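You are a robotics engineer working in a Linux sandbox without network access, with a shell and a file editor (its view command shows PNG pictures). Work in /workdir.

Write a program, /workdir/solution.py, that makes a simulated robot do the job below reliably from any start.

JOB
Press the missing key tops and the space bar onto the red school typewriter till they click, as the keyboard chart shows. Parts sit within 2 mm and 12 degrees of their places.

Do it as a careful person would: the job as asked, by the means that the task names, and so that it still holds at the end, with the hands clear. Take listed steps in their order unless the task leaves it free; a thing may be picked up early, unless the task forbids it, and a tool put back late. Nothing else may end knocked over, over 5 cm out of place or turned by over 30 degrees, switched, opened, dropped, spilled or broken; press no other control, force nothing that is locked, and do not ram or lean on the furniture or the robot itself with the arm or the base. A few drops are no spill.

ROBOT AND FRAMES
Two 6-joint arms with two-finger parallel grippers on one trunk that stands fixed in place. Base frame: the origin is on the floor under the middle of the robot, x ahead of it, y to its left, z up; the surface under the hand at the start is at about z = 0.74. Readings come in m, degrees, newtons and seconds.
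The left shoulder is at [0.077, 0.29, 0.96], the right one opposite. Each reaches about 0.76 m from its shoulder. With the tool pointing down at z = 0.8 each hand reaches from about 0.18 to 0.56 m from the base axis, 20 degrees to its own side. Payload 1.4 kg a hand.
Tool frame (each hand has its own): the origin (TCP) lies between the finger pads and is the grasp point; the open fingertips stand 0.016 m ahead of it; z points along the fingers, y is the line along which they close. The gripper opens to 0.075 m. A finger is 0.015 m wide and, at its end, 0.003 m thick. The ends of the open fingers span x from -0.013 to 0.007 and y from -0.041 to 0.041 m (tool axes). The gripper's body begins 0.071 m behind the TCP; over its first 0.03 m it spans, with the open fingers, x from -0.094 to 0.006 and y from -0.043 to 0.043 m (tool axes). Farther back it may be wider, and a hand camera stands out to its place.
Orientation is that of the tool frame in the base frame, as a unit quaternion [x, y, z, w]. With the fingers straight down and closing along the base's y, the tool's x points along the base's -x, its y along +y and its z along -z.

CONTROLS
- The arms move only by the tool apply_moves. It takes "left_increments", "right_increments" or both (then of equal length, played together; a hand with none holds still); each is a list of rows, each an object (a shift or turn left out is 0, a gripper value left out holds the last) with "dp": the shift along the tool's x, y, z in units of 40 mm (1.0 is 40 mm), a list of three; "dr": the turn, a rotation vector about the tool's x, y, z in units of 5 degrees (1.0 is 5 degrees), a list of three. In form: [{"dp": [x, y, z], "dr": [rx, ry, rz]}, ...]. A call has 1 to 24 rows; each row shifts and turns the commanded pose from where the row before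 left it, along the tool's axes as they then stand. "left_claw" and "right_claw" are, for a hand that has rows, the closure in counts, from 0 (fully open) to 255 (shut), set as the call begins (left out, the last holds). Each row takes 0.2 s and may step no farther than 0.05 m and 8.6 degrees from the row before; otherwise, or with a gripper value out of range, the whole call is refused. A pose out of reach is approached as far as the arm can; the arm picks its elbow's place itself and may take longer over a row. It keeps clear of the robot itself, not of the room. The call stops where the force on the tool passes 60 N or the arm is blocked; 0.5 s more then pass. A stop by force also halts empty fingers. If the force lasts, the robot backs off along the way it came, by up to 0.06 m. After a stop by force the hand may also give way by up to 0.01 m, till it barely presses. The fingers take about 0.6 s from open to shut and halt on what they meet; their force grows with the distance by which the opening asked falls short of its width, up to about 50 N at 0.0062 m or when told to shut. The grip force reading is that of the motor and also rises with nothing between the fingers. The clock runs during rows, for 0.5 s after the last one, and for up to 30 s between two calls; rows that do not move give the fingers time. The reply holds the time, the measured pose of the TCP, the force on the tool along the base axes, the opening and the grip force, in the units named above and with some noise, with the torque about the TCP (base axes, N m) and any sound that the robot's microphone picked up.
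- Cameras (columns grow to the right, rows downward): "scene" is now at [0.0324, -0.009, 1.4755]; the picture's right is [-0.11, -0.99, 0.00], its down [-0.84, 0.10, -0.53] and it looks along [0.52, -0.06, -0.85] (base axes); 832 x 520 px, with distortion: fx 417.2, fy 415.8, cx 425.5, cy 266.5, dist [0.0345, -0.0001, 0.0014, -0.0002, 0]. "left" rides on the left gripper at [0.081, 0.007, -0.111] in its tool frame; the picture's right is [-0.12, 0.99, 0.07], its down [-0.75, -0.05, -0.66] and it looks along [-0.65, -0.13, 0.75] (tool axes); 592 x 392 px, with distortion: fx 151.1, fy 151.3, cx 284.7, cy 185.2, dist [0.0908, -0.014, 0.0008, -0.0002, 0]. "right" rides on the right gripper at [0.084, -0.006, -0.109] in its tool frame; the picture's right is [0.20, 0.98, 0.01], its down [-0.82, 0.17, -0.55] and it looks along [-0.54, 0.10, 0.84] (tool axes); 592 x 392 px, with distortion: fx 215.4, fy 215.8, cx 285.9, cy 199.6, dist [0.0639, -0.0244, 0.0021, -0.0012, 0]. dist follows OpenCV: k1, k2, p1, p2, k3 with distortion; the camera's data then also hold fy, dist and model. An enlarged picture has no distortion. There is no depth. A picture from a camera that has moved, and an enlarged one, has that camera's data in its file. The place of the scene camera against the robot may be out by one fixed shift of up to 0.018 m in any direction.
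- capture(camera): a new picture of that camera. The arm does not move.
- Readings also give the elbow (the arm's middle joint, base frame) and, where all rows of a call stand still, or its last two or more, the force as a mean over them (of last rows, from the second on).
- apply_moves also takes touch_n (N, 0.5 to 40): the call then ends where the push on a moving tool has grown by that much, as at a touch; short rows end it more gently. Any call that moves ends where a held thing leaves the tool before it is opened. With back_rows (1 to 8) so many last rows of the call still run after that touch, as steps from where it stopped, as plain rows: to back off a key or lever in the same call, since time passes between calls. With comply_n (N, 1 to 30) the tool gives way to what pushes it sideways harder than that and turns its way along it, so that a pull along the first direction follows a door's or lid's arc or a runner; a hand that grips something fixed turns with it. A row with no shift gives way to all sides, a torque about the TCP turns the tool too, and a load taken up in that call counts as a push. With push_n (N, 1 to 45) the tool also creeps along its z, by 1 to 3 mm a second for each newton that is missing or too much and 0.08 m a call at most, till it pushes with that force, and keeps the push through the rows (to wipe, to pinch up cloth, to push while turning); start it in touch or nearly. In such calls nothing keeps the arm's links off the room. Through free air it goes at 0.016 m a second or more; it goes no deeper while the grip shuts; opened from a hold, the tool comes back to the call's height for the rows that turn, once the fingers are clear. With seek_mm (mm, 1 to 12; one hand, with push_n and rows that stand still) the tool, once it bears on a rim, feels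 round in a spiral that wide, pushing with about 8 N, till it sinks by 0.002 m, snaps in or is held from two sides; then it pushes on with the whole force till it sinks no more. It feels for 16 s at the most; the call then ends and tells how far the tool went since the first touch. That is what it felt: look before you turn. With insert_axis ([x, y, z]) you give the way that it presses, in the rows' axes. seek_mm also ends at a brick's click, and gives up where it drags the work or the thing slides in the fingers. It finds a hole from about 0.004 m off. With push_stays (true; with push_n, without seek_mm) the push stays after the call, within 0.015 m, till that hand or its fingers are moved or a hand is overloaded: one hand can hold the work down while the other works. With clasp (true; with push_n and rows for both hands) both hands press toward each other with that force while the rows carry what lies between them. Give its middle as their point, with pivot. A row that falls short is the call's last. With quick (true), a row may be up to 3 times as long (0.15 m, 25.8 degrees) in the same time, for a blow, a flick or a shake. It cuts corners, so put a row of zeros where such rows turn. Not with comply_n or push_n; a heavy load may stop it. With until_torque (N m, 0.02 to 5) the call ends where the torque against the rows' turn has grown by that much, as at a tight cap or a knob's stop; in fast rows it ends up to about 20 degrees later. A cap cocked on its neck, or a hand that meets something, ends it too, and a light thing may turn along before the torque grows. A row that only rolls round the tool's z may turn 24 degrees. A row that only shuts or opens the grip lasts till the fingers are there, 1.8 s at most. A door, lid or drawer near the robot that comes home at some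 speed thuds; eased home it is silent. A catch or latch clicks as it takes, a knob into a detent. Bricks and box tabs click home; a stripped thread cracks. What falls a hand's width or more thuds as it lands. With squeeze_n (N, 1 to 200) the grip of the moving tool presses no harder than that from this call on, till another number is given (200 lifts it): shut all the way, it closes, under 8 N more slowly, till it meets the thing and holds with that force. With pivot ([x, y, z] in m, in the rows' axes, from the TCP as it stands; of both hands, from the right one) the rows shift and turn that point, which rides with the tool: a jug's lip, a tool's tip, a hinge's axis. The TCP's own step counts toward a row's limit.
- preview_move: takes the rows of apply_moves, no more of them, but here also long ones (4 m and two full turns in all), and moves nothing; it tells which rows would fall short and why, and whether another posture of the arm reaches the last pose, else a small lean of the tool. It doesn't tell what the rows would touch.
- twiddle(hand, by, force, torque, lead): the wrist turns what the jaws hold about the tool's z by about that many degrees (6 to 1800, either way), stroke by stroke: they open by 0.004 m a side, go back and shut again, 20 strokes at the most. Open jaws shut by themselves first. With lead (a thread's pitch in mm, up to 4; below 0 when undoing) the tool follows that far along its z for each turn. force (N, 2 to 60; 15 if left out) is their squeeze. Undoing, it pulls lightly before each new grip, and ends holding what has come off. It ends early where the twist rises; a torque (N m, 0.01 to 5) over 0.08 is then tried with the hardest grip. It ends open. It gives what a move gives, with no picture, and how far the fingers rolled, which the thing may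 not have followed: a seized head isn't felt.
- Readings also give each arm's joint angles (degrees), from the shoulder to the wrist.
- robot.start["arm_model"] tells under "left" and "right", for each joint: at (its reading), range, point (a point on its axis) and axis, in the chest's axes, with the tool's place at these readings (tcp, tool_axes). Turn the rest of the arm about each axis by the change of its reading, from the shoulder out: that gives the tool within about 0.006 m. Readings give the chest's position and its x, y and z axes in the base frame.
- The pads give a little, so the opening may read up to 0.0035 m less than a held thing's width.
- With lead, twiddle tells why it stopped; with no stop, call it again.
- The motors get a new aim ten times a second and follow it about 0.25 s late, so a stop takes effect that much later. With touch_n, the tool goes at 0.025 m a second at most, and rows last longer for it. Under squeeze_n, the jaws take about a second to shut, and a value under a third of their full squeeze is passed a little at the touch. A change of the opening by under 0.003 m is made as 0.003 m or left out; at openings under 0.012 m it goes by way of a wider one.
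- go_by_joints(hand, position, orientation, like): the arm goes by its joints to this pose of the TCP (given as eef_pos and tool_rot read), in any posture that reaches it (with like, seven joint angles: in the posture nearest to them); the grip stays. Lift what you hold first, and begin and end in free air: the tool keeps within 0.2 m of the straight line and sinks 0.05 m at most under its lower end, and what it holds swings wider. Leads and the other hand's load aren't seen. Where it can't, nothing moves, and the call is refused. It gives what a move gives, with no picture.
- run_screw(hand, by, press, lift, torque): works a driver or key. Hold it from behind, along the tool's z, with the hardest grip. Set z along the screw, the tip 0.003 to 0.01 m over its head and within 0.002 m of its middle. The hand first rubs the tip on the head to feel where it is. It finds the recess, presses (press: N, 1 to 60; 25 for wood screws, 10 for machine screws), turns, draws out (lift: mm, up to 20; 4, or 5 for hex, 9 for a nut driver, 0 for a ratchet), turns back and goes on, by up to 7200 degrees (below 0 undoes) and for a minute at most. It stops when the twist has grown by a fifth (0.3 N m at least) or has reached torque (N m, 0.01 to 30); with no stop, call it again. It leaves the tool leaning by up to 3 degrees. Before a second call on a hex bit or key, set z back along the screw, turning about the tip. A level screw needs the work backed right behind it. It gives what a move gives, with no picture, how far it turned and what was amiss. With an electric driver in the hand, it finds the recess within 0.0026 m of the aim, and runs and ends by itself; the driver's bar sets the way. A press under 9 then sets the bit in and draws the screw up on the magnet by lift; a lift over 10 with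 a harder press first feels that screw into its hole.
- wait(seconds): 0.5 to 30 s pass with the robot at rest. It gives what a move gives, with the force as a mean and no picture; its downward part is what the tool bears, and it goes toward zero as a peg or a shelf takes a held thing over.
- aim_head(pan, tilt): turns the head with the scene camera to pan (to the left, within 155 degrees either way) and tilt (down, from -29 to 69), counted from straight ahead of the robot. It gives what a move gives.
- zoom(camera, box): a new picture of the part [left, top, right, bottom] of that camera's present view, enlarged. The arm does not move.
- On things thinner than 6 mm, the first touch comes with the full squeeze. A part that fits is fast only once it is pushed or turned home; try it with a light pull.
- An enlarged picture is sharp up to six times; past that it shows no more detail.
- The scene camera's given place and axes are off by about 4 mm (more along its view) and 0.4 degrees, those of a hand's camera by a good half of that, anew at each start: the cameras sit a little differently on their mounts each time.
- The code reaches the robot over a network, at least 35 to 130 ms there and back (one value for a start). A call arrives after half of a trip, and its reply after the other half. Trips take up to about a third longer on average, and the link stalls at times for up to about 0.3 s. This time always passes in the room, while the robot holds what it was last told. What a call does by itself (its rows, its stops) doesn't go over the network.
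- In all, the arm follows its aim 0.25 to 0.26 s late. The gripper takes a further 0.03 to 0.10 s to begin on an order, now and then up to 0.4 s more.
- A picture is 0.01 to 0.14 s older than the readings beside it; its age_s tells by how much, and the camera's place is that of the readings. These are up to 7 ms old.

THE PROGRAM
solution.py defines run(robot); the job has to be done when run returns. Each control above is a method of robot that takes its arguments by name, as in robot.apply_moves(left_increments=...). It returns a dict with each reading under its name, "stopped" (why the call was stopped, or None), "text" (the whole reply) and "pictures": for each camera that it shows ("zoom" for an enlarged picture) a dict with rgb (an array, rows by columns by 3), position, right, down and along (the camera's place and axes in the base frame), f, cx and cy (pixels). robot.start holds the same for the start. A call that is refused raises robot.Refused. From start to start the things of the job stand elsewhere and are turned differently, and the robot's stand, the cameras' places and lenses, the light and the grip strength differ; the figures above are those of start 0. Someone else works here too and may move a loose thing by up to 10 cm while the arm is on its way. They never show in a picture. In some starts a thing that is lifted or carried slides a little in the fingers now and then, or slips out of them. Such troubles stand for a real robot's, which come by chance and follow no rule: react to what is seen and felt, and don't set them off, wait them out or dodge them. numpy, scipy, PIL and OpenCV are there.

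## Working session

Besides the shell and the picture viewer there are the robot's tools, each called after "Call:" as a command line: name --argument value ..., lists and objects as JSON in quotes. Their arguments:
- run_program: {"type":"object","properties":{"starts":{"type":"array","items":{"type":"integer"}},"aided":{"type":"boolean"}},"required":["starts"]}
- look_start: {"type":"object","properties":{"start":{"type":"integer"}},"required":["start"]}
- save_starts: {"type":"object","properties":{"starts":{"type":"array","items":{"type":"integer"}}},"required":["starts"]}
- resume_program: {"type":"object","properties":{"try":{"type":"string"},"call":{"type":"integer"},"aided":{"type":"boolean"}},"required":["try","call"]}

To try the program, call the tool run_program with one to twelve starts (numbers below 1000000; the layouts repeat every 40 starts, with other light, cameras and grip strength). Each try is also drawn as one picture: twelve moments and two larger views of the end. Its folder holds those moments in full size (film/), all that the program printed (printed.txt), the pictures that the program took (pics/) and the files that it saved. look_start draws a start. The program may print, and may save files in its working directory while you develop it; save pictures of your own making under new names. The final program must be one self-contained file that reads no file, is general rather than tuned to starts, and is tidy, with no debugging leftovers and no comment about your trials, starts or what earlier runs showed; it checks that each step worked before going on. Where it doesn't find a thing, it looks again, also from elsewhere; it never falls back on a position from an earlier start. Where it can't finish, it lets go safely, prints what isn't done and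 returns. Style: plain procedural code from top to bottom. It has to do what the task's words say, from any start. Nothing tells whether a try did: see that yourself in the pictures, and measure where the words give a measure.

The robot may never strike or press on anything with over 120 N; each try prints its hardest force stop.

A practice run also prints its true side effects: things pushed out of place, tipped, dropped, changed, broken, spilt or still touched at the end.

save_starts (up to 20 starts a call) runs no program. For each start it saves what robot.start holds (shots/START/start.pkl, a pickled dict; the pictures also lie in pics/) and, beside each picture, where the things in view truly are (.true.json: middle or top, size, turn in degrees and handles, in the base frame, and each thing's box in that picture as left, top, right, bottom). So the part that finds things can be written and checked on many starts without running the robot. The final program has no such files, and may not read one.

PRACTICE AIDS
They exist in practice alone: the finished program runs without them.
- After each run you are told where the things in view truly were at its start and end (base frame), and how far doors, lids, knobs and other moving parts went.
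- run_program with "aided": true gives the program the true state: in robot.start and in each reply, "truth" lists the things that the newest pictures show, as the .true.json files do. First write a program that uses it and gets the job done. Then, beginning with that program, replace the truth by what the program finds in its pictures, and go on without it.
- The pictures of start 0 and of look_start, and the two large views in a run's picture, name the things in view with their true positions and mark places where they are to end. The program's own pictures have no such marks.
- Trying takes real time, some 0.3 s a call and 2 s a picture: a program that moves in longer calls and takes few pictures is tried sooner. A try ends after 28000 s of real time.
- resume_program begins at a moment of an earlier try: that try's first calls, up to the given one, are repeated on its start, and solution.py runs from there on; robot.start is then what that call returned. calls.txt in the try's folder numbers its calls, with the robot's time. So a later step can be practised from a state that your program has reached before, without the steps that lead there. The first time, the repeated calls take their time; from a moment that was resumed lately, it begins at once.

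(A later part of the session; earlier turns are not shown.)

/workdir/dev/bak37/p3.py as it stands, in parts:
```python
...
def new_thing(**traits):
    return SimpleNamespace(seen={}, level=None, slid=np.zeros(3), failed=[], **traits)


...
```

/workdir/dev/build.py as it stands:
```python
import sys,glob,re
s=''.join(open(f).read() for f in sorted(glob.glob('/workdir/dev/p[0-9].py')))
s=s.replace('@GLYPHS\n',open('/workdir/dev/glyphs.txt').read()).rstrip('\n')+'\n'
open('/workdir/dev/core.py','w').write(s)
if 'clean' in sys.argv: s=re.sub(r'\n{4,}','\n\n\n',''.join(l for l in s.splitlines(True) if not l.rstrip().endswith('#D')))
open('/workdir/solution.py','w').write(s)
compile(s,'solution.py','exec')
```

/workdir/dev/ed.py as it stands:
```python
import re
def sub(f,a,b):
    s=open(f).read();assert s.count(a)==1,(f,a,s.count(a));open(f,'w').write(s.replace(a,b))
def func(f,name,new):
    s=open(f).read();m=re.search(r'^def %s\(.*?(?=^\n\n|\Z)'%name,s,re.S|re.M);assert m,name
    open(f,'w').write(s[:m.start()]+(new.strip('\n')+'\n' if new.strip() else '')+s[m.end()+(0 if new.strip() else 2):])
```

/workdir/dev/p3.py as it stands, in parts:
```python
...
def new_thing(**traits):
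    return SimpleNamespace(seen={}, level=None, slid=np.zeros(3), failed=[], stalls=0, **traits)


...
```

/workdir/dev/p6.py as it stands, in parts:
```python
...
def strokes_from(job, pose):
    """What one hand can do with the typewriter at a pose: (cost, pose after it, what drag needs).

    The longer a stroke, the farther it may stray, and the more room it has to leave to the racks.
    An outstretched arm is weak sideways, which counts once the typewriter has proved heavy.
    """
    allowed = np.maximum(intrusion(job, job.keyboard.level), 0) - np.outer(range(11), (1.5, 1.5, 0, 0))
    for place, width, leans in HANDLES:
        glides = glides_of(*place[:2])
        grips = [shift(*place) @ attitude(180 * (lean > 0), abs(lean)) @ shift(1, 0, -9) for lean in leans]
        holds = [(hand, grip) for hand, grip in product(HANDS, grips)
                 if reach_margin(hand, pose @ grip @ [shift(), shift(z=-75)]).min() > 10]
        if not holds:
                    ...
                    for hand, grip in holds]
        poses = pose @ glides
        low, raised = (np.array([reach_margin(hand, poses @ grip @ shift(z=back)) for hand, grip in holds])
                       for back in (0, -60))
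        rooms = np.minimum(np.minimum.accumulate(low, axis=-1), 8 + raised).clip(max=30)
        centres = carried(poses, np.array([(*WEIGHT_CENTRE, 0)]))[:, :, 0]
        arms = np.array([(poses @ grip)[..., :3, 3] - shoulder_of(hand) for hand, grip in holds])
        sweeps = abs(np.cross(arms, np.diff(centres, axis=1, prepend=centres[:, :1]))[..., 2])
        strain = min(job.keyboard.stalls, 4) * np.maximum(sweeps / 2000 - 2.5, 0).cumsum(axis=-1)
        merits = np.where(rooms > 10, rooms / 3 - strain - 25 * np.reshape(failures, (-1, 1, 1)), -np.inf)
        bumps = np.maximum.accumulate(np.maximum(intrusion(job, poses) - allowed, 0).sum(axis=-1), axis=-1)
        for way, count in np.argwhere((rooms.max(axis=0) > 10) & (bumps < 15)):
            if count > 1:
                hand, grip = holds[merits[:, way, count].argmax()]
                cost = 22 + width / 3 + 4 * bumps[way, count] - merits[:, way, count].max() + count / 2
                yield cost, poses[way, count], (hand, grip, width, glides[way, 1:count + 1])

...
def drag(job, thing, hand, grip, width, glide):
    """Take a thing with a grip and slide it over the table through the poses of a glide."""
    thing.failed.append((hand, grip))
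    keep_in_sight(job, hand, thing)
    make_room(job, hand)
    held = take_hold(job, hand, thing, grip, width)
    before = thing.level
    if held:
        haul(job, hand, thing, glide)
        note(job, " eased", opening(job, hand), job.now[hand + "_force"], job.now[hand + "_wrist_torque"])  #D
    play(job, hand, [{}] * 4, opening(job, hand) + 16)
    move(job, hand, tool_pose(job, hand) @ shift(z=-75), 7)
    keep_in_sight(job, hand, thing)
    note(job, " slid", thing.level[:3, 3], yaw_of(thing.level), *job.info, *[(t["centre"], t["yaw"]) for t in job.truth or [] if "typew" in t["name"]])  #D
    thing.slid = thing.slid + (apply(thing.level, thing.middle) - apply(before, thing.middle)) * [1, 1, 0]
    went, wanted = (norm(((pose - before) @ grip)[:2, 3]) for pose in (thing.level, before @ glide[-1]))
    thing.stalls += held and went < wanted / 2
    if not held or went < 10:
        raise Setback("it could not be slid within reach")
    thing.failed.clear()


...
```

```bash
cd /workdir/dev; python3 - <<'EOF'
from ed import *
sub('p6.py','min(job.keyboard.stalls, 4) * np.maximum(sweeps / 2000 - 2.5, 0).cumsum(axis=-1)','np.maximum(sweeps / 1000 - 5, 0).cumsum(axis=-1)')
sub('p6.py','An outstretched arm is weak sideways, which counts once the typewriter has proved heavy.','An outstretched arm is weak sideways, so it is a strain to sweep the weight that way.')
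sub('p6.py','''    went, wanted = (norm(((pose - before) @ grip)[:2, 3]) for pose in (thing.level, before @ glide[-1]))
    thing.stalls += held and went < wanted / 2
    if not held or went < 10:
''','''    if not held or norm(((thing.level - before) @ grip)[:2, 3]) < 10:
''')
sub('p3.py','failed=[], stalls=0, **traits','failed=[], **traits')
EOF
python3 build.py; cat p1.py
```

```text
# ---------------------------------------------------------------- measuring in pictures

def chroma(rgb):
    rgb = np.float32(rgb)
    return rgb @ np.float32([[1, 0.5], [-1, 0.5], [0, -1]]) / (rgb.sum(axis=-1, keepdims=True) + 30)


def colour_of(name):
    return next((colour for legends, colour in COLOURS.items() if name in legends), IVORY)


def make_view(picture, eye):
    """Prepare a picture taken from the camera pose eye. White glare does not show in its colour layer."""
    rgb = picture["rgb"].astype(np.float32)
    red, green, blue = cv2.split(rgb)
    lens = np.array([[picture["f"], 0, picture["cx"]], [0, picture["f"], picture["cy"]], [0, 0, 1]])
    colour = cv2.max(cv2.max(red, green), blue) - 0.9 * cv2.min(cv2.min(red, green), blue)
    return SimpleNamespace(eye=eye[:3, 3], matrix=lens @ inv(eye)[:3], focal=picture["f"], rgb=rgb,
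                           grey=green, colour=colour, warmth=(red - blue) / (red + blue + 10))


def inside(view, pixels):
    rows, columns = view.grey.shape
    return ((pixels > 0) & (pixels < [columns - 1, rows - 1])).all(axis=-1)


def rectify(layer, matrix, columns, rows, step):
    """Resample the plane z = 0 of a frame, so many steps to either side of its origin."""
    grid = np.array([[step, 0, -columns * step], [0, step, -rows * step], [0, 0, 1]])
    return cv2.warpPerspective(layer, matrix[:, [0, 1, 3]] @ grid, (2 * columns + 1, 2 * rows + 1),
                               flags=cv2.INTER_LINEAR | cv2.WARP_INVERSE_MAP, borderMode=cv2.BORDER_REPLICATE)


@lru_cache(maxsize=None)
def template(letters, field, step, size=1.0):
    """Draw letters, given as (glyph, x), dark on a light field."""
    fine = 7
    shape = 2 * np.round(np.array(field) / step).astype(int) + 1
    sheet = np.full(shape[::-1] * fine, 255, np.uint8)
    for glyph, x in letters:
        rings = [np.array([corner.split(",") for corner in ring.split()], float) for ring in GLYPHS[glyph].split("|")]
        rings = [(ring * size / 10 + [x, 0]) * fine / step + (shape * fine - 1) / 2 for ring in rings]
        cv2.fillPoly(sheet, [np.round(ring).astype(np.int32) for ring in rings], 0)
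    sheet = cv2.resize(sheet.astype(np.float32), None, fx=1 / fine, fy=1 / fine, interpolation=cv2.INTER_AREA)
    return cv2.GaussianBlur(sheet, (0, 0), 0.6)


def match_glyph(view, pose, glyph, radius):
    """Seek a glyph near its expected pose. Returns the correlation and its offset in its own plane."""
    step = 0.5 if radius > 5 else 0.25
    field = GLYPH_FIELDS.get(glyph, (4.6, 4.6))
    matrix, spare = view.matrix @ pose, int(radius / step)
    best = 0.0, np.zeros(3)
    if matrix[2, 3] < 20:
        return best
    around = project(matrix, np.dstack([*np.mgrid[-4:5, -4:5][::-1] * step, np.zeros((9, 9))]))
    blur = np.exp(-((around - around[4, 4]) ** 2).sum(axis=2) / 1.3)
    wanted = cv2.filter2D(template(((glyph, 0),), field, step), -1, blur / blur.sum(), borderType=cv2.BORDER_REPLICATE)
    for layer in (view.grey, view.colour):
        patch = rectify(layer, matrix, wanted.shape[1] // 2 + spare, wanted.shape[0] // 2 + spare, step)
        scores = cv2.matchTemplate(patch - patch.mean(), wanted, cv2.TM_CCOEFF_NORMED)
        _, score, _, (x, y) = cv2.minMaxLoc(scores)
        if score > best[0] + 0.03 and 0 < x < 2 * spare and 0 < y < 2 * spare:
            fractions = [(a - c) / min(2 * (a - 2 * b + c), -1e-9)
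                         for a, b, c in (scores[y, x - 1:x + 2], scores[y - 1:y + 2, x])]
            offset = np.append((np.array([x, y]) + fractions - spare) * step, 0)
            corners = offset + [(u * field[0], v * field[1], 0) for u, v in product((-1, 1), repeat=2)]
            if inside(view, project(matrix, corners)).all():
                best = score, offset
    return best


def glyph_clues(view, pose, marks, radius):
    """A clue is a point of a model, the pixel where it shows, and the directions in which that counts."""
    clues = []
    for glyph, place in marks:
        score, offset = match_glyph(view, pose @ place, glyph, radius)
        if score > 0.72:
            clues.append((place[:3, 3], project(view.matrix @ pose @ place, offset), np.eye(2)))
    return clues


def outline_clues(view, pose, corners, layer, contrast, radius, spacing):
    """Clues along the silhouette of a convex body, which is brighter in the layer than what is round it."""
    matrix = view.matrix @ pose
    pixels = project(matrix, corners)
    hull = cv2.convexHull(pixels.astype(np.float32), returnPoints=False).ravel()
    smooth = cv2.GaussianBlur(layer, (0, 0), 1.2)
    clues = []
    for a, b in zip(hull, np.roll(hull, -1)):
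        count = int(round(norm(corners[b] - corners[a]) / spacing))
        if count == 0 or min(apply(matrix, corners[[a, b]])[:, 2]) < 5:
            continue
        along = unit(pixels[b] - pixels[a])
        outward = np.array([along[1], -along[0]])
        for share in (np.arange(count) + 0.5) / count:
            point = corners[a] + share * (corners[b] - corners[a])
            span = int(min(radius * view.focal / apply(matrix, point)[2], 60)) + 3
            line = project(matrix, point) + np.outer(np.arange(-span, span + 1), outward)
            line = line[inside(view, line)]
            if len(line) < span + 4:
                continue
            band = (line + np.outer([-2, 0, 2], along)[:, None]).astype(np.float32)
            profile = cv2.remap(smooth, band, None, cv2.INTER_LINEAR, borderMode=cv2.BORDER_REPLICATE).mean(axis=0)
            fall = profile[:-4] - profile[4:]
            k = int(fall.argmax())
            if fall[k] > contrast and 0 < k < len(fall) - 1:
                fraction = (fall[k - 1] - fall[k + 1]) / min(2 * (fall[k - 1] - 2 * fall[k] + fall[k + 1]), -1e-9)
                clues.append((point, line[k + 2] + fraction * outward, 0.5 * np.outer(outward, outward)))
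    return clues


def fit_pose(view, pose, clues, centre, tolerances, leeway=(30, 30, 30, 6, 6, 6)):
    """Fit a pose to clues, of which some are false.

    Returns the pose, which clues agree with it, and how uncertain the model's point centre remains.
    """
    if not clues:
        return pose, np.zeros(0, bool), np.inf
    points, pixels, senses = (np.array(column) for column in zip(*clues))
    prior = np.diag((0.3 / np.array(leeway)) ** 2)
    total = np.zeros(6)
    for tolerance in np.repeat(tolerances, 3):
        matrix = view.matrix @ pose
        shown = project(matrix, points)
        errors = (senses @ (shown - pixels)[..., None])[..., 0]
        slopes = senses @ (matrix[:2, :3] - shown[..., None] * matrix[2, :3]) / apply(matrix, points)[:, 2:, None]
        slopes = np.concatenate([slopes, np.radians(np.cross((points - centre)[:, None], slopes))], axis=2)
        weights = 1 / (1 + (norm(errors, axis=1) / tolerance) ** 2) ** 2
        normal = np.einsum("n,nij,nik->jk", weights, slopes, slopes) + prior * tolerance ** 2
        change = -np.linalg.solve(normal, np.einsum("n,nij,ni->j", weights, slopes, errors)
                                  + prior @ total * tolerance ** 2)
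        total += change
        pose = pose @ shift(*(centre + change[:3])) @ turn(*change[3:]) @ shift(*-centre)
    return pose, weights > 0.25, 0.15 * np.sqrt(np.trace(inv(normal)[:3, :3]))


def board_corners(back):
    return np.array(list(product((-BOARD_SIDE, BOARD_SIDE), (BOARD_FRONT, back), (BOARD_TOP, BOARD_BOTTOM))))


def locate(view, pose, marks, centre, radii, back=None, back_hidden=False):
    """Refine the pose of the keyboard, or of a rack whose board ends at back. None if it isn't there."""
    expected = apply(pose, centre)
    for radius in radii:
        clues = glyph_clues(view, pose, marks, radius)
        glyphs = len(clues)
        if back:
            edges = outline_clues(view, pose, board_corners(back), view.warmth, 0.1, radius, 7)
            clues += [clue for clue in edges
                      if (clue[0][2] > BOARD_TOP - 1 or radii is WIDE) and (clue[0][1] < 60 or not back_hidden)]
        pose, agree, doubt = fit_pose(view, pose, clues, centre, np.geomspace(1.5 * radius, max(0.7, radius / 8), 4))
    locate.info = (int(agree[:glyphs].sum()), glyphs, int(agree[glyphs:].sum()), len(agree) - glyphs, round(float(doubt), 2))  #D
    letters, edges = agree[:glyphs].sum(), agree[glyphs:].sum()
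    surprise = norm(apply(pose, centre) - expected)
    enough = letters + edges / 5 >= (5 if surprise < 6 else 7) and (letters >= 3 or surprise < min(radii[0], 25))
    return pose if enough and agree.mean() > 0.55 and doubt < 1.5 and pose[2, 2] > 0.95 * norm(pose[:3, 2]) else None


def spot(view, layer, wanted, plane, step, extent):
    """Search a level plane for a pattern that is turned any way. Returns the best correlation and its pose."""
    count = int(extent / step)
    layer = cv2.GaussianBlur(layer, (0, 0), 0.4 * step * view.focal / norm(plane[:3, 3] - view.eye))
    found = []
    for yaw in np.arange(0, 360, 250 / wanted.shape[1]):
        patch = rectify(layer, view.matrix @ plane @ turn(z=yaw), count, count, step)
        patch[::2, ::2] += layer.std() / 4
        _, score, _, corner = cv2.minMaxLoc(cv2.matchTemplate(patch, wanted, cv2.TM_CCOEFF_NORMED))
        x, y = (np.array(corner) + np.array(wanted.shape[1::-1]) // 2 - count) * step
        found.append((score, plane @ turn(z=yaw) @ shift(x, y)))
    return max(found, key=lambda item: item[0])


def spot_keyboard(view, aim, size):
    """A first guess of the keyboard's pose, from the colours of its two full rows and the housing behind them."""
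    middle, step = np.array([-4, -53, 58]), 3
    sheet = np.full((17, 61, 3), RED)
    for legends, x, pitch, y, _ in FITTED_ROWS[:2]:
        for i, name in enumerate(legends[:10]):
            column, row = np.round(([x + pitch * i, y] - middle[:2]) / step).astype(int) + [30, 8]
            sheet[max(row - 3, 0):row + 4, max(column - 3, 0):] = colour_of(name)
    score, pose = spot(view, chroma(view.rgb), chroma(sheet), shift(*aim[:2], 800) @ scaled(size), step, 270)
    spot.score = score  #D
    return pose @ shift(*-middle) if score > 0.62 else None


def spot_rack(view, aim, size):
    """A first guess of a rack's pose, from its label."""
    wanted = template(tuple(LABEL), (31, 4.5), 1.0, LABEL_SIZE)
    score, pose = spot(view, view.grey, wanted, shift(*aim[:2], 752) @ scaled(size), 1.0, 170)
    spot.score = score  #D
    return pose @ shift(0, -LABEL_Y, -LABEL_Z) if score > 0.58 else None


def spot_screw(view, face):
    """Seek a bright screw head amid black, in the plane of a knob's face. Returns the correlation and its offset."""
    wanted, spare = template((("knob", 0),), (11, 11), 1.0), 55
    patch = rectify(view.rgb.max(axis=2), view.matrix @ face, spare + 11, spare + 11, 1.0)
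    surround = cv2.matchTemplate(patch, (255 - wanted) / (255 - wanted).sum(), cv2.TM_CCORR)
    scores = cv2.matchTemplate(patch, wanted, cv2.TM_CCOEFF_NORMED) * (surround < 1.3 * surround.min() + 3)
    _, score, _, (x, y) = cv2.minMaxLoc(scores)
    spot_screw.info = surround[y, x], surround.min(), np.median(surround)  #D
    return score, np.array([x - spare, y - spare, 0.0])


def places_in(rows):
    return [(name, shift(x + pitch * i, y, z)) for names, x, pitch, y, z in rows for i, name in enumerate(names)]


def label_marks():
    return [(glyph, shift(x, LABEL_Y, LABEL_Z) @ scaled(LABEL_SIZE)) for glyph, x in LABEL]
```

Call:
run_program --starts '[219,259,299,217,297,313,294,283,296,307,312,288]' --aided true

```text
start 219: the program ran to its end; ended at 2633 s after 2239 calls; force stops 2, the hardest at 65 N; side effects: none; picture: runs/049_start219/film.png
truly, at the start (base frame, m): red school typewriter middle [0.685, -0.008, 0.818], turned 69.0 degrees; space bar middle [0.421, -0.38, 0.765], turned 89.0 degrees; letter a key top middle [0.298, -0.378, 0.764], turned -91.0 degrees; letter s key top middle [0.483, 0.231, 0.764], turned -102.0 degrees; letter d key top middle [0.393, 0.202, 0.764], turned -102.0 degrees; letter f key top middle [0.338, -0.425, 0.764], turned -91.0 degrees; letter g key top middle [0.423, 0.148, 0.764], turned -102.0 degrees; letter h key top middle [0.297, -0.424, 0.764], turned -91.0 degrees; letter j key top middle [0.339, -0.378, 0.764], turned -91.0 degrees; letter k key top middle [0.463, 0.139, 0.764], turned -102.0 degrees; letter l key top middle [0.443, 0.239, 0.764], turned -102.0 degrees; letter z key top middle [0.383, 0.156, 0.764], turned -102.0 degrees; letter x key top middle [0.38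, -0.379, 0.764], turned -91.0 degrees; letter c key top middle [0.34, -0.332, 0.764], turned -91.0 degrees; letter v key top middle [0.403, 0.248, 0.764], turned -102.0 degrees; letter b key top middle [0.381, -0.332, 0.764], turned -91.0 degrees
truly, at the end (base frame, m): red school typewriter middle [0.543, -0.016, 0.818], turned -80.0 degrees; space bar middle [0.426, -0.051, 0.778], turned 100.0 degrees; letter a key top middle [0.448, 0.04, 0.79], turned -81.0 degrees; letter s key top middle [0.451, 0.022, 0.79], turned -79.0 degrees; letter d key top middle [0.454, 0.004, 0.79], turned -80.0 degrees; letter f key top middle [0.457, -0.013, 0.79], turned -81.0 degrees; letter g key top middle [0.461, -0.031, 0.79], turned -80.0 degrees; letter h key top middle [0.464, -0.048, 0.79], turned -80.0 degrees; letter j key top middle [0.467, -0.066, 0.79], turned -81.0 degrees; letter k key top middle [0.47, -0.083, 0.79], turned -80.0 degrees; letter l key top middle [0.473, -0.101, 0.79], turned -80.0 degrees; letter z key top middle [0.431, 0.031, 0.781], turned -80.0 degrees; letter x key top middle [0.435, 0.013, 0.781], turned -80.0 degrees; letter c key top middle [0.438, -0.005, 0.781], turned -80.0 degrees; letter v key top middle [0.441, -0.023, 0.781], turned -80.0 degrees; letter b key top middle [0.444, -0.041, 0.781], turned -80.0 degrees

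start 259: the program ran to its end; ended at 2070 s after 1708 calls; force stops 5, the hardest at 62 N; side effects: none; picture: runs/049_start259/film.png
truly, at the start (base frame, m): red school typewriter middle [0.685, -0.008, 0.818], turned 69.0 degrees; space bar middle [0.421, -0.38, 0.765], turned 89.0 degrees; letter a key top middle [0.298, -0.378, 0.764], turned -91.0 degrees; letter s key top middle [0.483, 0.231, 0.764], turned -102.0 degrees; letter d key top middle [0.393, 0.202, 0.764], turned -102.0 degrees; letter f key top middle [0.338, -0.425, 0.764], turned -91.0 degrees; letter g key top middle [0.423, 0.148, 0.764], turned -102.0 degrees; letter h key top middle [0.297, -0.424, 0.764], turned -91.0 degrees; letter j key top middle [0.339, -0.378, 0.764], turned -91.0 degrees; letter k key top middle [0.463, 0.139, 0.764], turned -102.0 degrees; letter l key top middle [0.443, 0.239, 0.764], turned -102.0 degrees; letter z key top middle [0.383, 0.156, 0.764], turned -102.0 degrees; letter x key top middle [0.38, -0.379, 0.764], turned -91.0 degrees; letter c key top middle [0.34, -0.332, 0.764], turned -91.0 degrees; letter v key top middle [0.403, 0.248, 0.764], turned -102.0 degrees; letter b key top middle [0.381, -0.332, 0.764], turned -91.0 degrees
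truly, at the end (base frame, m): red school typewriter middle [0.562, -0.023, 0.818], turned -72.0 degrees; space bar middle [0.452, -0.075, 0.778], turned 108.0 degrees; letter a key top middle [0.461, 0.018, 0.79], turned -73.0 degrees; letter s key top middle [0.466, 0.001, 0.79], turned -72.0 degrees; letter d key top middle [0.472, -0.016, 0.79], turned -72.0 degrees; letter f key top middle [0.477, -0.033, 0.79], turned -72.0 degrees; letter g key top middle [0.483, -0.05, 0.79], turned -72.0 degrees; letter h key top middle [0.488, -0.067, 0.79], turned -72.0 degrees; letter j key top middle [0.494, -0.083, 0.79], turned -72.0 degrees; letter k key top middle [0.5, -0.1, 0.79], turned -73.0 degrees; letter l key top middle [0.505, -0.117, 0.79], turned -73.0 degrees; letter z key top middle [0.445, 0.007, 0.781], turned -72.0 degrees; letter x key top middle [0.451, -0.011, 0.781], turned -71.0 degrees; letter c key top middle [0.457, -0.028, 0.781], turned -72.0 degrees; letter v key top middle [0.462, -0.045, 0.781], turned -72.0 degrees; letter b key top middle [0.468, -0.062, 0.781], turned -71.0 degrees

start 299: the program ran to its end; ended at 1608 s after 1424 calls; force stops 0; side effects: none; picture: runs/049_start299/film.png
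truly, at the start (base frame, m): red school typewriter middle [0.685, -0.008, 0.818], turned 69.0 degrees; space bar middle [0.421, -0.38, 0.765], turned 89.0 degrees; letter a key top middle [0.298, -0.378, 0.764], turned -91.0 degrees; letter s key top middle [0.483, 0.231, 0.764], turned -102.0 degrees; letter d key top middle [0.393, 0.202, 0.764], turned -102.0 degrees; letter f key top middle [0.338, -0.425, 0.764], turned -91.0 degrees; letter g key top middle [0.423, 0.148, 0.764], turned -102.0 degrees; letter h key top middle [0.297, -0.424, 0.764], turned -91.0 degrees; letter j key top middle [0.339, -0.378, 0.764], turned -91.0 degrees; letter k key top middle [0.463, 0.139, 0.764], turned -102.0 degrees; letter l key top middle [0.443, 0.239, 0.764], turned -102.0 degrees; letter z key top middle [0.383, 0.156, 0.764], turned -102.0 degrees; letter x key top middle [0.38, -0.379, 0.764], turned -91.0 degrees; letter c key top middle [0.34, -0.332, 0.764], turned -91.0 degrees; letter v key top middle [0.403, 0.248, 0.764], turned -102.0 degrees; letter b key top middle [0.381, -0.332, 0.764], turned -91.0 degrees
truly, at the end (base frame, m): red school typewriter middle [0.488, -0.049, 0.818], turned -87.0 degrees; space bar middle [0.368, -0.071, 0.778], turned 93.0 degrees; letter a key top middle [0.401, 0.017, 0.79], turned -87.0 degrees; letter s key top middle [0.402, -0.001, 0.79], turned -88.0 degrees; letter d key top middle [0.403, -0.019, 0.79], turned -87.0 degrees; letter f key top middle [0.404, -0.036, 0.79], turned -86.0 degrees; letter g key top middle [0.405, -0.054, 0.79], turned -87.0 degrees; letter h key top middle [0.406, -0.072, 0.79], turned -87.0 degrees; letter j key top middle [0.406, -0.09, 0.79], turned -87.0 degrees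; letter k key top middle [0.463, 0.139, 0.764], turned -102.0 degrees; letter l key top middle [0.408, -0.125, 0.79], turned -87.0 degrees; letter z key top middle [0.383, 0.01, 0.781], turned -88.0 degrees; letter x key top middle [0.384, -0.008, 0.781], turned -87.0 degrees; letter c key top middle [0.385, -0.026, 0.781], turned -87.0 degrees; letter v key top middle [0.386, -0.044, 0.781], turned -86.0 degrees; letter b key top middle [0.387, -0.063, 0.781], turned -87.0 degrees
Not fitted: K (the hand could not be brought to its place)

start 217: the program ran to its end; ended at 1079 s after 1063 calls; force stops 0; side effects: none; picture: runs/049_start217/film.png
truly, at the start (base frame, m): red school typewriter middle [0.369, 0.444, 0.808], turned 34.0 degrees; space bar middle [0.5, 0.144, 0.756], turned 130.0 degrees; letter a key top middle [0.429, 0.049, 0.756], turned -37.0 degrees; letter f key top middle [0.489, 0.054, 0.756], turned -37.0 degrees; letter h key top middle [0.466, 0.022, 0.756], turned -37.0 degrees; letter j key top middle [0.453, 0.081, 0.756], turned -37.0 degrees; letter x key top middle [0.477, 0.112, 0.756], turned -37.0 degrees; letter c key top middle [0.417, 0.107, 0.756], turned -37.0 degrees; letter b key top middle [0.44, 0.139, 0.756], turned -37.0 degrees; letter m key top middle [0.393, 0.076, 0.756], turned -37.0 degrees; shift key top middle [0.513, 0.085, 0.756], turned -37.0 degrees; key top rack middle [0.039, 0.497, 0.745], turned -52.0 degrees; key top rack middle [0.46, 0.09, 0.745], turned -37.0 degrees
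truly, at the end (base frame, m): red school typewriter middle [0.285, 0.483, 0.808], turned 12.0 degrees; space bar middle [0.323, 0.371, 0.769], turned -168.0 degrees; letter a key top middle [0.234, 0.39, 0.78], turned 12.0 degrees; letter s key top middle [0.251, 0.393, 0.78], turned 11.0 degrees; letter d key top middle [0.268, 0.397, 0.78], turned 11.0 degrees; letter f key top middle [0.285, 0.4, 0.78], turned 12.0 degrees; letter g key top middle [0.302, 0.404, 0.78], turned 11.0 degrees; letter h key top middle [0.319, 0.407, 0.78], turned 11.0 degrees; letter j key top middle [0.336, 0.411, 0.78], turned 12.0 degrees; letter k key top middle [0.352, 0.414, 0.78], turned 12.0 degrees; letter l key top middle [0.369, 0.418, 0.78], turned 9.0 degrees; letter z key top middle [0.244, 0.374, 0.772], turned 11.0 degrees; letter x key top middle [0.261, 0.377, 0.772], turned 12.0 degrees; letter c key top middle [0.278, 0.381, 0.772], turned 11.0 degrees; letter v key top middle [0.295, 0.384, 0.772], turned 11.0 degrees; letter b key top middle [0.312, 0.388, 0.772], turned 12.0 degrees
truly, parts that move: brown carton right bottom flap turns from 90 (shut) to 0 (open) degrees: -0 at the start, -0 to -0 on the way, -0 at the end; brown carton back wall turns from 90 (shut) to 0 (open) degrees: 178 at the start, 178 to 178 on the way, 178 at the end; brown carton back bottom flap turns from 90 (shut) to 0 (open) degrees: 0 at the start, 0 to 0 on the way, 0 at the end; brown carton front bottom flap turns from 90 (shut) to 0 (open) degrees: 0 at the start, 0 to 0 on the way, 0 at the end; brown carton left bottom flap turns from 90 (shut) to 0 (open) degrees: 0 at the start, 0 to 0 on the way, 0 at the end; brown carton back top flap turns from 90 (shut) to 0 (open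) degrees: 0 at the start, 0 to 0 on the way, 0 at the end; brown carton left wall turns from 90 (shut) to 0 (open) degrees: 2 at the start, 2 to 2 on the way, 2 at the end

start 297: the program ran to its end; ended at 1290 s after 1229 calls; force stops 1, the hardest at 60 N; side effects: none; picture: runs/049_start297/film.png
truly, at the start (base frame, m): red school typewriter middle [0.369, 0.444, 0.808], turned 34.0 degrees; space bar middle [0.5, 0.144, 0.756], turned 130.0 degrees; letter a key top middle [0.429, 0.049, 0.756], turned -37.0 degrees; letter f key top middle [0.489, 0.054, 0.756], turned -37.0 degrees; letter h key top middle [0.466, 0.022, 0.756], turned -37.0 degrees; letter j key top middle [0.453, 0.081, 0.756], turned -37.0 degrees; letter x key top middle [0.477, 0.112, 0.756], turned -37.0 degrees; letter c key top middle [0.417, 0.107, 0.756], turned -37.0 degrees; letter b key top middle [0.44, 0.139, 0.756], turned -37.0 degrees; letter m key top middle [0.393, 0.076, 0.756], turned -37.0 degrees; shift key top middle [0.513, 0.085, 0.756], turned -37.0 degrees; key top rack middle [0.46, 0.09, 0.745], turned -37.0 degrees; key top rack middle [0.039, 0.497, 0.745], turned -52.0 degrees
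truly, at the end (base frame, m): red school typewriter middle [0.312, 0.427, 0.808], turned 11.0 degrees; space bar middle [0.35, 0.315, 0.769], turned -169.0 degrees; letter a key top middle [0.261, 0.334, 0.78], turned 12.0 degrees; letter s key top middle [0.278, 0.337, 0.78], turned 10.0 degrees; letter d key top middle [0.295, 0.341, 0.78], turned 11.0 degrees; letter f key top middle [0.312, 0.344, 0.78], turned 11.0 degrees; letter g key top middle [0.329, 0.348, 0.78], turned 12.0 degrees; letter h key top middle [0.346, 0.351, 0.78], turned 10.0 degrees; letter j key top middle [0.363, 0.354, 0.78], turned 11.0 degrees; letter k key top middle [0.38, 0.358, 0.78], turned 11.0 degrees; letter l key top middle [0.397, 0.361, 0.78], turned 11.0 degrees; letter z key top middle [0.271, 0.318, 0.772], turned 11.0 degrees; letter x key top middle [0.288, 0.321, 0.772], turned 11.0 degrees; letter c key top middle [0.305, 0.325, 0.772], turned 10.0 degrees; letter v key top middle [0.322, 0.328, 0.772], turned 11.0 degrees; letter b key top middle [0.34, 0.332, 0.772], turned 11.0 degrees
truly, parts that move: brown carton right wall turns from 90 (shut) to 0 (open) degrees: 2 at the start, 2 to 2 on the way, 2 at the end; brown carton right bottom flap turns from 90 (shut) to 0 (open) degrees: -0 at the start, -0 to -0 on the way, -0 at the end; brown carton back bottom flap turns from 90 (shut) to 0 (open) degrees: 0 at the start, 0 to 0 on the way, 0 at the end; brown carton back wall turns from 90 (shut) to 0 (open) degrees: 178 at the start, 178 to 178 on the way, 178 at the end; brown carton front bottom flap turns from 90 (shut) to 0 (open) degrees: 0 at the start, 0 to 0 on the way, 0 at the end; brown carton back top flap turns from 90 (shut) to 0 (open) degrees: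 0 at the start, 0 to 0 on the way, 0 at the end; brown carton left bottom flap turns from 90 (shut) to 0 (open) degrees: 0 at the start, 0 to 0 on the way, 0 at the end

start 313: the program ran to its end; ended at 1948 s after 1859 calls; force stops 0; side effects: none; picture: runs/049_start313/film.png
truly, at the start (base frame, m): red school typewriter middle [0.608, 0.033, 0.809], turned 103.0 degrees; space bar middle [0.428, -0.315, 0.756], turned -89.0 degrees; letter a key top middle [0.304, -0.318, 0.755], turned -89.0 degrees; letter s key top middle [0.37, 0.325, 0.755], turned -89.0 degrees; letter d key top middle [0.289, 0.276, 0.755], turned -89.0 degrees; letter f key top middle [0.347, -0.364, 0.755], turned -89.0 degrees; letter g key top middle [0.331, 0.23, 0.755], turned -89.0 degrees; letter h key top middle [0.306, -0.365, 0.755], turned -89.0 degrees; letter j key top middle [0.346, -0.317, 0.755], turned -89.0 degrees; letter k key top middle [0.372, 0.231, 0.755], turned -89.0 degrees; letter l key top middle [0.329, 0.324, 0.755], turned -89.0 degrees; letter z key top middle [0.29, 0.229, 0.755], turned -89.0 degrees; letter x key top middle [0.387, -0.316, 0.755], turned -89.0 degrees; letter c key top middle [0.345, -0.27, 0.755], turned -89.0 degrees; letter v key top middle [0.288, 0.323, 0.755], turned -89.0 degrees; letter b key top middle [0.386, -0.269, 0.755], turned -89.0 degrees
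truly, at the end (base frame, m): red school typewriter middle [0.375, -0.026, 0.809], turned -178.0 degrees; space bar middle [0.356, 0.095, 0.769], turned -178.0 degrees; letter a key top middle [0.443, 0.06, 0.781], turned -178.0 degrees; letter s key top middle [0.425, 0.06, 0.781], turned -178.0 degrees; letter d key top middle [0.076, 0.144, 0.053], turned 50.0 degrees; letter f key top middle [0.389, 0.058, 0.781], turned -178.0 degrees; letter g key top middle [0.371, 0.058, 0.781], turned -178.0 degrees; letter h key top middle [0.353, 0.057, 0.781], turned -177.0 degrees; letter j key top middle [0.335, 0.057, 0.781], turned -176.0 degrees; letter k key top middle [0.318, 0.056, 0.781], turned -179.0 degrees; letter l key top middle [0.3, 0.056, 0.781], turned -178.0 degrees; letter z key top middle [0.436, 0.078, 0.772], turned -178.0 degrees; letter x key top middle [0.418, 0.078, 0.772], turned -178.0 degrees; letter c key top middle [0.4, 0.077, 0.772], turned -178.0 degrees; letter v key top middle [0.382, 0.077, 0.772], turned -178.0 degrees; letter b key top middle [0.363, 0.076, 0.772], turned -179.0 degrees
Not fitted: D (it fell and was not found)

start 294: the program ran to its end; ended at 1068 s after 1000 calls; force stops 0; side effects: none; picture: runs/049_start294/film.png
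truly, at the start (base frame, m): red school typewriter middle [0.458, 0.034, 0.818], turned -180.0 degrees; space bar middle [0.481, -0.205, 0.764], turned -90.0 degrees; letter a key top middle [0.358, -0.205, 0.764], turned -90.0 degrees; letter s key top middle [0.51, 0.39, 0.764], turned -101.0 degrees; letter d key top middle [0.421, 0.359, 0.764], turned -101.0 degrees; letter f key top middle [0.399, -0.252, 0.764], turned -90.0 degrees; letter g key top middle [0.452, 0.305, 0.764], turned -101.0 degrees; letter h key top middle [0.358, -0.252, 0.764], turned -90.0 degrees; letter j key top middle [0.399, -0.205, 0.764], turned -90.0 degrees; letter k key top middle [0.492, 0.297, 0.764], turned -101.0 degrees; letter l key top middle [0.47, 0.398, 0.764], turned -101.0 degrees; letter z key top middle [0.411, 0.313, 0.764], turned -101.0 degrees; letter x key top middle [0.44, -0.205, 0.764], turned -90.0 degrees; letter c key top middle [0.399, -0.158, 0.764], turned -90.0 degrees; letter v key top middle [0.43, 0.406, 0.764], turned -101.0 degrees; letter b key top middle [0.44, -0.158, 0.764], turned -90.0 degrees
truly, at the end (base frame, m): red school typewriter middle [0.467, 0.054, 0.818], turned -104.0 degrees; space bar middle [0.345, 0.069, 0.778], turned -104.0 degrees; letter a key top middle [0.403, 0.143, 0.789], turned -105.0 degrees; letter s key top middle [0.398, 0.126, 0.789], turned -105.0 degrees; letter d key top middle [0.394, 0.109, 0.789], turned -105.0 degrees; letter f key top middle [0.39, 0.091, 0.789], turned -104.0 degrees; letter g key top middle [0.385, 0.074, 0.789], turned -104.0 degrees; letter h key top middle [0.381, 0.056, 0.789], turned -104.0 degrees; letter j key top middle [0.376, 0.039, 0.789], turned -105.0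 degrees; letter k key top middle [0.372, 0.022, 0.789], turned -103.0 degrees; letter l key top middle [0.368, 0.004, 0.789], turned -103.0 degrees; letter z key top middle [0.384, 0.142, 0.781], turned -105.0 degrees; letter x key top middle [0.379, 0.124, 0.781], turned -104.0 degrees; letter c key top middle [0.375, 0.107, 0.781], turned -104.0 degrees; letter v key top middle [0.37, 0.089, 0.781], turned -104.0 degrees; letter b key top middle [0.366, 0.071, 0.781], turned -104.0 degrees

start 283: the program ran to its end; ended at 1316 s after 1223 calls; force stops 0; side effects: none; picture: runs/049_start283/film.png
truly, at the start (base frame, m): red school typewriter middle [0.583, 0.052, 0.805], turned 175.0 degrees; space bar middle [0.459, -0.236, 0.753], turned 100.0 degrees; letter a key top middle [0.34, -0.256, 0.752], turned -80.0 degrees; letter s key top middle [0.417, 0.406, 0.752], turned -93.0 degrees; letter d key top middle [0.334, 0.365, 0.752], turned -93.0 degrees; letter f key top middle [0.387, -0.294, 0.752], turned -80.0 degrees; letter g key top middle [0.372, 0.317, 0.752], turned -93.0 degrees; letter h key top middle [0.348, -0.301, 0.752], turned -80.0 degrees; letter j key top middle [0.38, -0.249, 0.752], turned -80.0 degrees; letter k key top middle [0.412, 0.315, 0.752], turned -93.0 degrees; letter l key top middle [0.377, 0.408, 0.752], turned -93.0 degrees; letter z key top middle [0.332, 0.319, 0.752], turned -93.0 degrees; letter x key top middle [0.419, -0.242, 0.752], turned -80.0 degrees; letter c key top middle [0.372, -0.204, 0.752], turned -80.0 degrees; letter v key top middle [0.337, 0.411, 0.752], turned -93.0 degrees; letter b key top middle [0.412, -0.197, 0.752], turned -80.0 degrees
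truly, at the end (base frame, m): red school typewriter middle [0.453, 0.065, 0.805], turned -95.0 degrees; space bar middle [0.334, 0.059, 0.766], turned 85.0 degrees; letter a key top middle [0.377, 0.14, 0.777], turned -95.0 degrees; letter s key top middle [0.376, 0.122, 0.777], turned -96.0 degrees; letter d key top middle [0.374, 0.105, 0.777], turned -93.0 degrees; letter f key top middle [0.373, 0.088, 0.777], turned -95.0 degrees; letter g key top middle [0.372, 0.07, 0.777], turned -95.0 degrees; letter h key top middle [0.37, 0.053, 0.777], turned -95.0 degrees; letter j key top middle [0.369, 0.035, 0.777], turned -95.0 degrees; letter k key top middle [0.367, 0.018, 0.777], turned -95.0 degrees; letter l key top middle [0.366, 0.001, 0.777], turned -95.0 degrees; letter z key top middle [0.359, 0.135, 0.769], turned -95.0 degrees; letter x key top middle [0.357, 0.118, 0.769], turned -95.0 degrees; letter c key top middle [0.356, 0.1, 0.769], turned -95.0 degrees; letter v key top middle [0.354, 0.082, 0.769], turned -94.0 degrees; letter b key top middle [0.353, 0.064, 0.769], turned -95.0 degrees

start 296: the program ran to its end; ended at 1123 s after 1018 calls; force stops 0; side effects: none; picture: runs/049_start296/film.png
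truly, at the start (base frame, m): red school typewriter middle [0.69, 0.064, 0.814], turned -180.0 degrees; space bar middle [0.581, -0.265, 0.76], turned -94.0 degrees; letter a key top middle [0.458, -0.256, 0.76], turned -94.0 degrees; letter s key top middle [0.526, 0.384, 0.76], turned -100.0 degrees; letter d key top middle [0.437, 0.353, 0.76], turned -100.0 degrees; letter f key top middle [0.496, -0.305, 0.76], turned -94.0 degrees; letter g key top middle [0.47, 0.299, 0.76], turned -100.0 degrees; letter h key top middle [0.455, -0.302, 0.76], turned -94.0 degrees; letter j key top middle [0.499, -0.259, 0.76], turned -94.0 degrees; letter k key top middle [0.51, 0.292, 0.76], turned -100.0 degrees; letter l key top middle [0.486, 0.392, 0.76], turned -100.0 degrees; letter z key top middle [0.429, 0.306, 0.76], turned -100.0 degrees; letter x key top middle [0.54, -0.262, 0.76], turned -94.0 degrees; letter c key top middle [0.503, -0.212, 0.76], turned -94.0 degrees; letter v key top middle [0.445, 0.399, 0.76], turned -100.0 degrees; letter b key top middle [0.544, -0.215, 0.76], turned -94.0 degrees
truly, at the end (base frame, m): red school typewriter middle [0.55, -0.012, 0.814], turned -96.0 degrees; space bar middle [0.428, -0.015, 0.773], turned -96.0 degrees; letter a key top middle [0.474, 0.067, 0.785], turned -97.0 degrees; letter s key top middle [0.472, 0.049, 0.785], turned -96.0 degrees; letter d key top middle [0.47, 0.031, 0.785], turned -96.0 degrees; letter f key top middle [0.469, 0.013, 0.785], turned -96.0 degrees; letter g key top middle [0.467, -0.005, 0.785], turned -96.0 degrees; letter h key top middle [0.465, -0.022, 0.785], turned -96.0 degrees; letter j key top middle [0.463, -0.04, 0.785], turned -96.0 degrees; letter k key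 top middle [0.462, -0.058, 0.785], turned -96.0 degrees; letter l key top middle [0.46, -0.076, 0.785], turned -96.0 degrees; letter z key top middle [0.455, 0.062, 0.776], turned -96.0 degrees; letter x key top middle [0.453, 0.044, 0.776], turned -96.0 degrees; letter c key top middle [0.452, 0.026, 0.776], turned -96.0 degrees; letter v key top middle [0.45, 0.008, 0.776], turned -95.0 degrees; letter b key top middle [0.448, -0.01, 0.776], turned -96.0 degrees

start 307: the program ran to its end; ended at 1215 s after 1059 calls; force stops 0; side effects: none; picture: runs/049_start307/film.png
truly, at the start (base frame, m): red school typewriter middle [0.668, 0.001, 0.809], turned -179.0 degrees; space bar middle [0.574, -0.316, 0.756], turned 87.0 degrees; letter a key top middle [0.452, -0.31, 0.755], turned -93.0 degrees; letter s key top middle [0.536, 0.303, 0.755], turned -100.0 degrees; letter f key top middle [0.49, -0.358, 0.755], turned -93.0 degrees; letter g key top middle [0.48, 0.218, 0.755], turned -100.0 degrees; letter h key top middle [0.449, -0.356, 0.755], turned -93.0 degrees; letter j key top middle [0.493, -0.312, 0.755], turned -93.0 degrees; letter k key top middle [0.52, 0.211, 0.755], turned -100.0 degrees; letter z key top middle [0.44, 0.225, 0.755], turned -100.0 degrees; letter x key top middle [0.533, -0.314, 0.755], turned -93.0 degrees; letter c key top middle [0.495, -0.265, 0.755], turned -93.0 degrees; letter b key top middle [0.536, -0.268, 0.755], turned -93.0 degrees; letter n key top middle [0.528, 0.257, 0.755], turned -100.0 degrees; letter m key top middle [0.454, -0.263, 0.755], turned -93.0 degrees; shift key top middle [0.488, 0.264, 0.755], turned -100.0 degrees
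truly, at the end (base frame, m): red school typewriter middle [0.579, -0.032, 0.809], turned -111.0 degrees; space bar middle [0.461, -0.003, 0.769], turned 69.0 degrees; letter a key top middle [0.527, 0.064, 0.781], turned -111.0 degrees; letter f key top middle [0.507, 0.014, 0.781], turned -113.0 degrees; letter g key top middle [0.501, -0.003, 0.781], turned -111.0 degrees; letter h key top middle [0.495, -0.019, 0.781], turned -111.0 degrees; letter j key top middle [0.488, -0.036, 0.781], turned -112.0 degrees; letter k key top middle [0.482, -0.052, 0.781], turned -111.0 degrees; letter l key top middle [0.475, -0.069, 0.781], turned -113.0 degrees; letter z key top middle [0.508, 0.065, 0.772], turned -111.0 degrees; letter x key top middle [0.501, 0.048, 0.772], turned -112.0 degrees; letter c key top middle [0.495, 0.031, 0.772], turned -111.0 degrees; letter b key top middle [0.481, -0.003, 0.772], turned -111.0 degrees; letter n key top middle [0.475, -0.02, 0.772], turned -111.0 degrees; letter m key top middle [0.468, -0.036, 0.772], turned -111.0 degrees; shift key top middle [0.441, -0.104, 0.772], turned -111.0 degrees

start 312: the program ran to its end; ended at 1029 s after 954 calls; force stops 0; side effects: none; picture: runs/049_start312/film.png
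truly, at the start (base frame, m): red school typewriter middle [0.62, -0.035, 0.818], turned -73.0 degrees; space bar middle [0.613, -0.329, 0.764], turned 90.0 degrees; letter a key top middle [0.49, -0.33, 0.764], turned -90.0 degrees; letter s key top middle [0.521, 0.262, 0.764], turned -98.0 degrees; letter d key top middle [0.433, 0.227, 0.764], turned -98.0 degrees; letter f key top middle [0.531, -0.377, 0.764], turned -90.0 degrees; letter g key top middle [0.467, 0.175, 0.764], turned -98.0 degrees; letter h key top middle [0.49, -0.377, 0.764], turned -90.0 degrees; letter j key top middle [0.531, -0.33, 0.764], turned -90.0 degrees; letter k key top middle [0.508, 0.169, 0.764], turned -98.0 degrees; letter l key top middle [0.48, 0.268, 0.764], turned -98.0 degrees; letter z key top middle [0.426, 0.18, 0.764], turned -98.0 degrees; letter x key top middle [0.572, -0.33, 0.764], turned -90.0 degrees; letter c key top middle [0.531, -0.283, 0.764], turned -90.0 degrees; letter v key top middle [0.439, 0.274, 0.764], turned -98.0 degrees; letter b key top middle [0.572, -0.283, 0.764], turned -90.0 degrees
truly, at the end (base frame, m): red school typewriter middle [0.62, -0.035, 0.818], turned -73.0 degrees; space bar middle [0.508, -0.085, 0.778], turned 107.0 degrees; letter a key top middle [0.519, 0.008, 0.789], turned -73.0 degrees; letter s key top middle [0.524, -0.009, 0.789], turned -74.0 degrees; letter d key top middle [0.529, -0.026, 0.789], turned -73.0 degrees; letter f key top middle [0.534, -0.043, 0.789], turned -72.0 degrees; letter g key top middle [0.54, -0.06, 0.789], turned -72.0 degrees; letter h key top middle [0.545, -0.078, 0.789], turned -73.0 degrees; letter j key top middle [0.55, -0.095, 0.789], turned -73.0 degrees; letter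 k key top middle [0.555, -0.112, 0.789], turned -73.0 degrees; letter l key top middle [0.561, -0.129, 0.789], turned -73.0 degrees; letter z key top middle [0.503, -0.003, 0.781], turned -73.0 degrees; letter x key top middle [0.508, -0.02, 0.781], turned -73.0 degrees; letter c key top middle [0.514, -0.038, 0.781], turned -73.0 degrees; letter v key top middle [0.519, -0.055, 0.781], turned -73.0 degrees; letter b key top middle [0.524, -0.073, 0.781], turned -72.0 degrees

start 288: the program ran to its end; ended at 1206 s after 1082 calls; force stops 0; side effects: none; picture: runs/049_start288/film.png
truly, at the start (base frame, m): red school typewriter middle [0.666, -0.088, 0.821], turned -105.0 degrees; space bar middle [0.566, -0.379, 0.769], turned -100.0 degrees; letter a key top middle [0.448, -0.357, 0.769], turned -100.0 degrees; letter s key top middle [0.603, 0.231, 0.769], turned -102.0 degrees; letter d key top middle [0.515, 0.203, 0.769], turned -102.0 degrees; letter f key top middle [0.48, -0.409, 0.769], turned -100.0 degrees; letter g key top middle [0.545, 0.15, 0.769], turned -102.0 degrees; letter h key top middle [0.44, -0.402, 0.769], turned -100.0 degrees; letter j key top middle [0.488, -0.364, 0.769], turned -100.0 degrees; letter k key top middle [0.584, 0.142, 0.769], turned -102.0 degrees; letter l key top middle [0.563, 0.239, 0.769], turned -102.0 degrees; letter z key top middle [0.506, 0.158, 0.769], turned -102.0 degrees; letter x key top middle [0.527, -0.372, 0.769], turned -100.0 degrees; letter c key top middle [0.496, -0.32, 0.769], turned -100.0 degrees; letter b key top middle [0.535, -0.327, 0.769], turned -100.0 degrees; letter n key top middle [0.593, 0.187, 0.769], turned -102.0 degrees
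truly, at the end (base frame, m): red school typewriter middle [0.579, -0.071, 0.821], turned -104.0 degrees; space bar middle [0.461, -0.057, 0.782], turned -104.0 degrees; letter a key top middle [0.516, 0.015, 0.793], turned -104.0 degrees; letter f key top middle [0.504, -0.035, 0.793], turned -104.0 degrees; letter h key top middle [0.496, -0.069, 0.793], turned -103.0 degrees; letter j key top middle [0.492, -0.086, 0.793], turned -103.0 degrees; letter l key top middle [0.484, -0.12, 0.793], turned -103.0 degrees; letter z key top middle [0.498, 0.014, 0.785], turned -102.0 degrees; letter x key top middle [0.493, -0.003, 0.785], turned -103.0 degrees; letter c key top middle [0.489, -0.021, 0.785], turned -104.0 degrees; letter b key top middle [0.481, -0.055, 0.785], turned -103.0 degrees; letter m key top middle [0.472, -0.089, 0.785], turned -103.0 degrees; shift key top middle [0.455, -0.158, 0.785], turned -103.0 degrees; key top rack middle [0.507, -0.366, 0.758], turned -100.0 degrees; key top rack middle [0.551, 0.195, 0.758], turned -102.0 degrees
```

```bash
cd /workdir; python3 dev/sm.py '049_*' | cut -c1-200
```

```text
== 049_start217 0.9343 drags 4 S S sp' SH M SH SH N B V C X Z SH' L K J H G F D S A' | 8x19
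== 049_start219 0.9851 drags 33 sp' SH SH M' N B V C X Z SH L K J H' G F D S A' | 40x1 8x18
  337.7 STROKES [677.8   #154-164  it could not be slid within reach
  392.1 STROKES [675.29  #165-175  it could not be slid within reach
  1319.9 STROKES [582.14 #379-389  it could not be slid within reach
  1801.9 PART SHIFT r q0 l28 #502-506  it slipped from the fingers i0.93/-0.2
  1818.6 FETCH SHIFT [ 4 #515-554 0.44 0.57 1.05 1.04 
  2535.8 PART S l q0 l28 #826-847 0:5.3 0:5.2 0:4.5 0:4.5 1.5:2.6  i0.97/0.13
== 049_start259 0.9706 drags 19 sp' SH M' N B V C X Z SH L L K' J H' G F D S A' | -x1 40x1 8x17
  1674.0 PART K l q-90 l35 #559-579 0:4.0 0:4.0 0:4.4 0:2.5  i0.95/-0.13
== 049_start283 0.9484 drags 5 sp' SH M N B V V C X Z SH L K J H G F D S A' | 30x1 8x18
  93.1 STROKES [487.28 1 #38-51  it could not be slid within reach
  139.5 STROKES [491.74  #52-65  it could not be slid within reach
  317.5 PART SHIFT r q0 l28 #106-128 0:3.6 0:3.4 0:3.5 0:3.4 1.5:2.8  i0.97/-0.45
  504.2 PART V l q0 l28 #190-194 thud it slipped from the fingers i0.99/-0.15
  526.1 FETCH V [355.6   #196-216 0.55 0.58 it fell and could not be picked up
  555.5 FETCH V [337.63  #218-238 0.63 0.58 it fell and could not be picked up
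  584.8 FETCH V [337.6   #240-302 0.63 0.58 1.04 1.06 1.09 
== 049_start288 0.9539 drags 5 A A sp' SH M N B V C X Z SH L K J H G F D S A | 20x5 8x14
== 049_start294 1.0145 drags 3 sp' SH M N B V C X Z SH L K J H G F D S A' | 20x10 8x9
  278.9 PART SHIFT r q0 l28 #88-111 0:4.9 0:4.9 0:5.5 0:5.4 1.5:1.8  i0.87/-0.13
== 049_start296 0.9663 drags 5 sp' SH M N B V C X Z SH L K J H G F D S A' | -x1 20x1 40x1 8x16
  194.9 STROKES [622.04  #78-91  it could not be slid within reach
  1051.2 PART A r q90 l30 #424-447 0:4.3 0:4.3 0:4.2 0:4.0 1.5:3.4 1.5:2.1  i0.93/-0.07
== 049_start297 0.9461 drags 4 S S sp' SH M N B V C X Z SH L K J H G F D S A' | 20x8 30x4 40x4 45x1 8x2
  770.9 PRESS L l q0 l24 #345-355 limit at 60 snap i0.96/1.16 i0.96/-0.0
== 049_start299 0.9903 drags 12 sp' SH M' N B V C X Z SH L J H' G F D S A' | 40x1 8x17
  1212.1 PART K l q0 l28 #452-453  the hand could not be brought to its place i0.96/-0.11
== 049_start307 0.9639 drags 5 A A sp' SH M N B V C X Z SH L K J H G F D S A' | 20x2 8x17
== 049_start312 1.0090 drags 2 A A sp' SH M N' B V C X Z SH L L K K J H G' F D S A | 30x1 8x18
== 049_start313 0.9907 drags 4 sp' SH' M' N B' V' C' X' Z' SH L K J' H' H' G F' D' S A' | -x1 20x5 8x12
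  888.3 PART J r q90 l10 #369-387 0:2.8  i0.7/0.17 i0.73/0.17
  949.9 PART H r q90 l5 #393-417 0:7.3 0:3.5 0:7.4 0:7.0  it has turned in the fingers i0.83/0.09
  999.5 FETCH H [ 47.63  #418-442 1.09 1.07 
  1060.9 PART H r q90 l10 #443-454 9.5  the fingers did not close on it i0.69/-0.27 i0.57/0.01 i0.76/-0.34
  1093.8 FETCH H [ 377.4 #459-510 0.28 0.17 1.04 1.05 it fell out of reach
  1200.0 FETCH H [ 368.3 #515-546 0.21 0.23 1.11 
  1245.6 PART H r q90 l10 #547-561  the hand could not be brought to its place i0.57/-0.16 i0.56/0.25 i0.77/0.03
  1712.5 PART D l q90 l10 #773-778 thud,thud it slipped from the fingers i0.78/0.06
```

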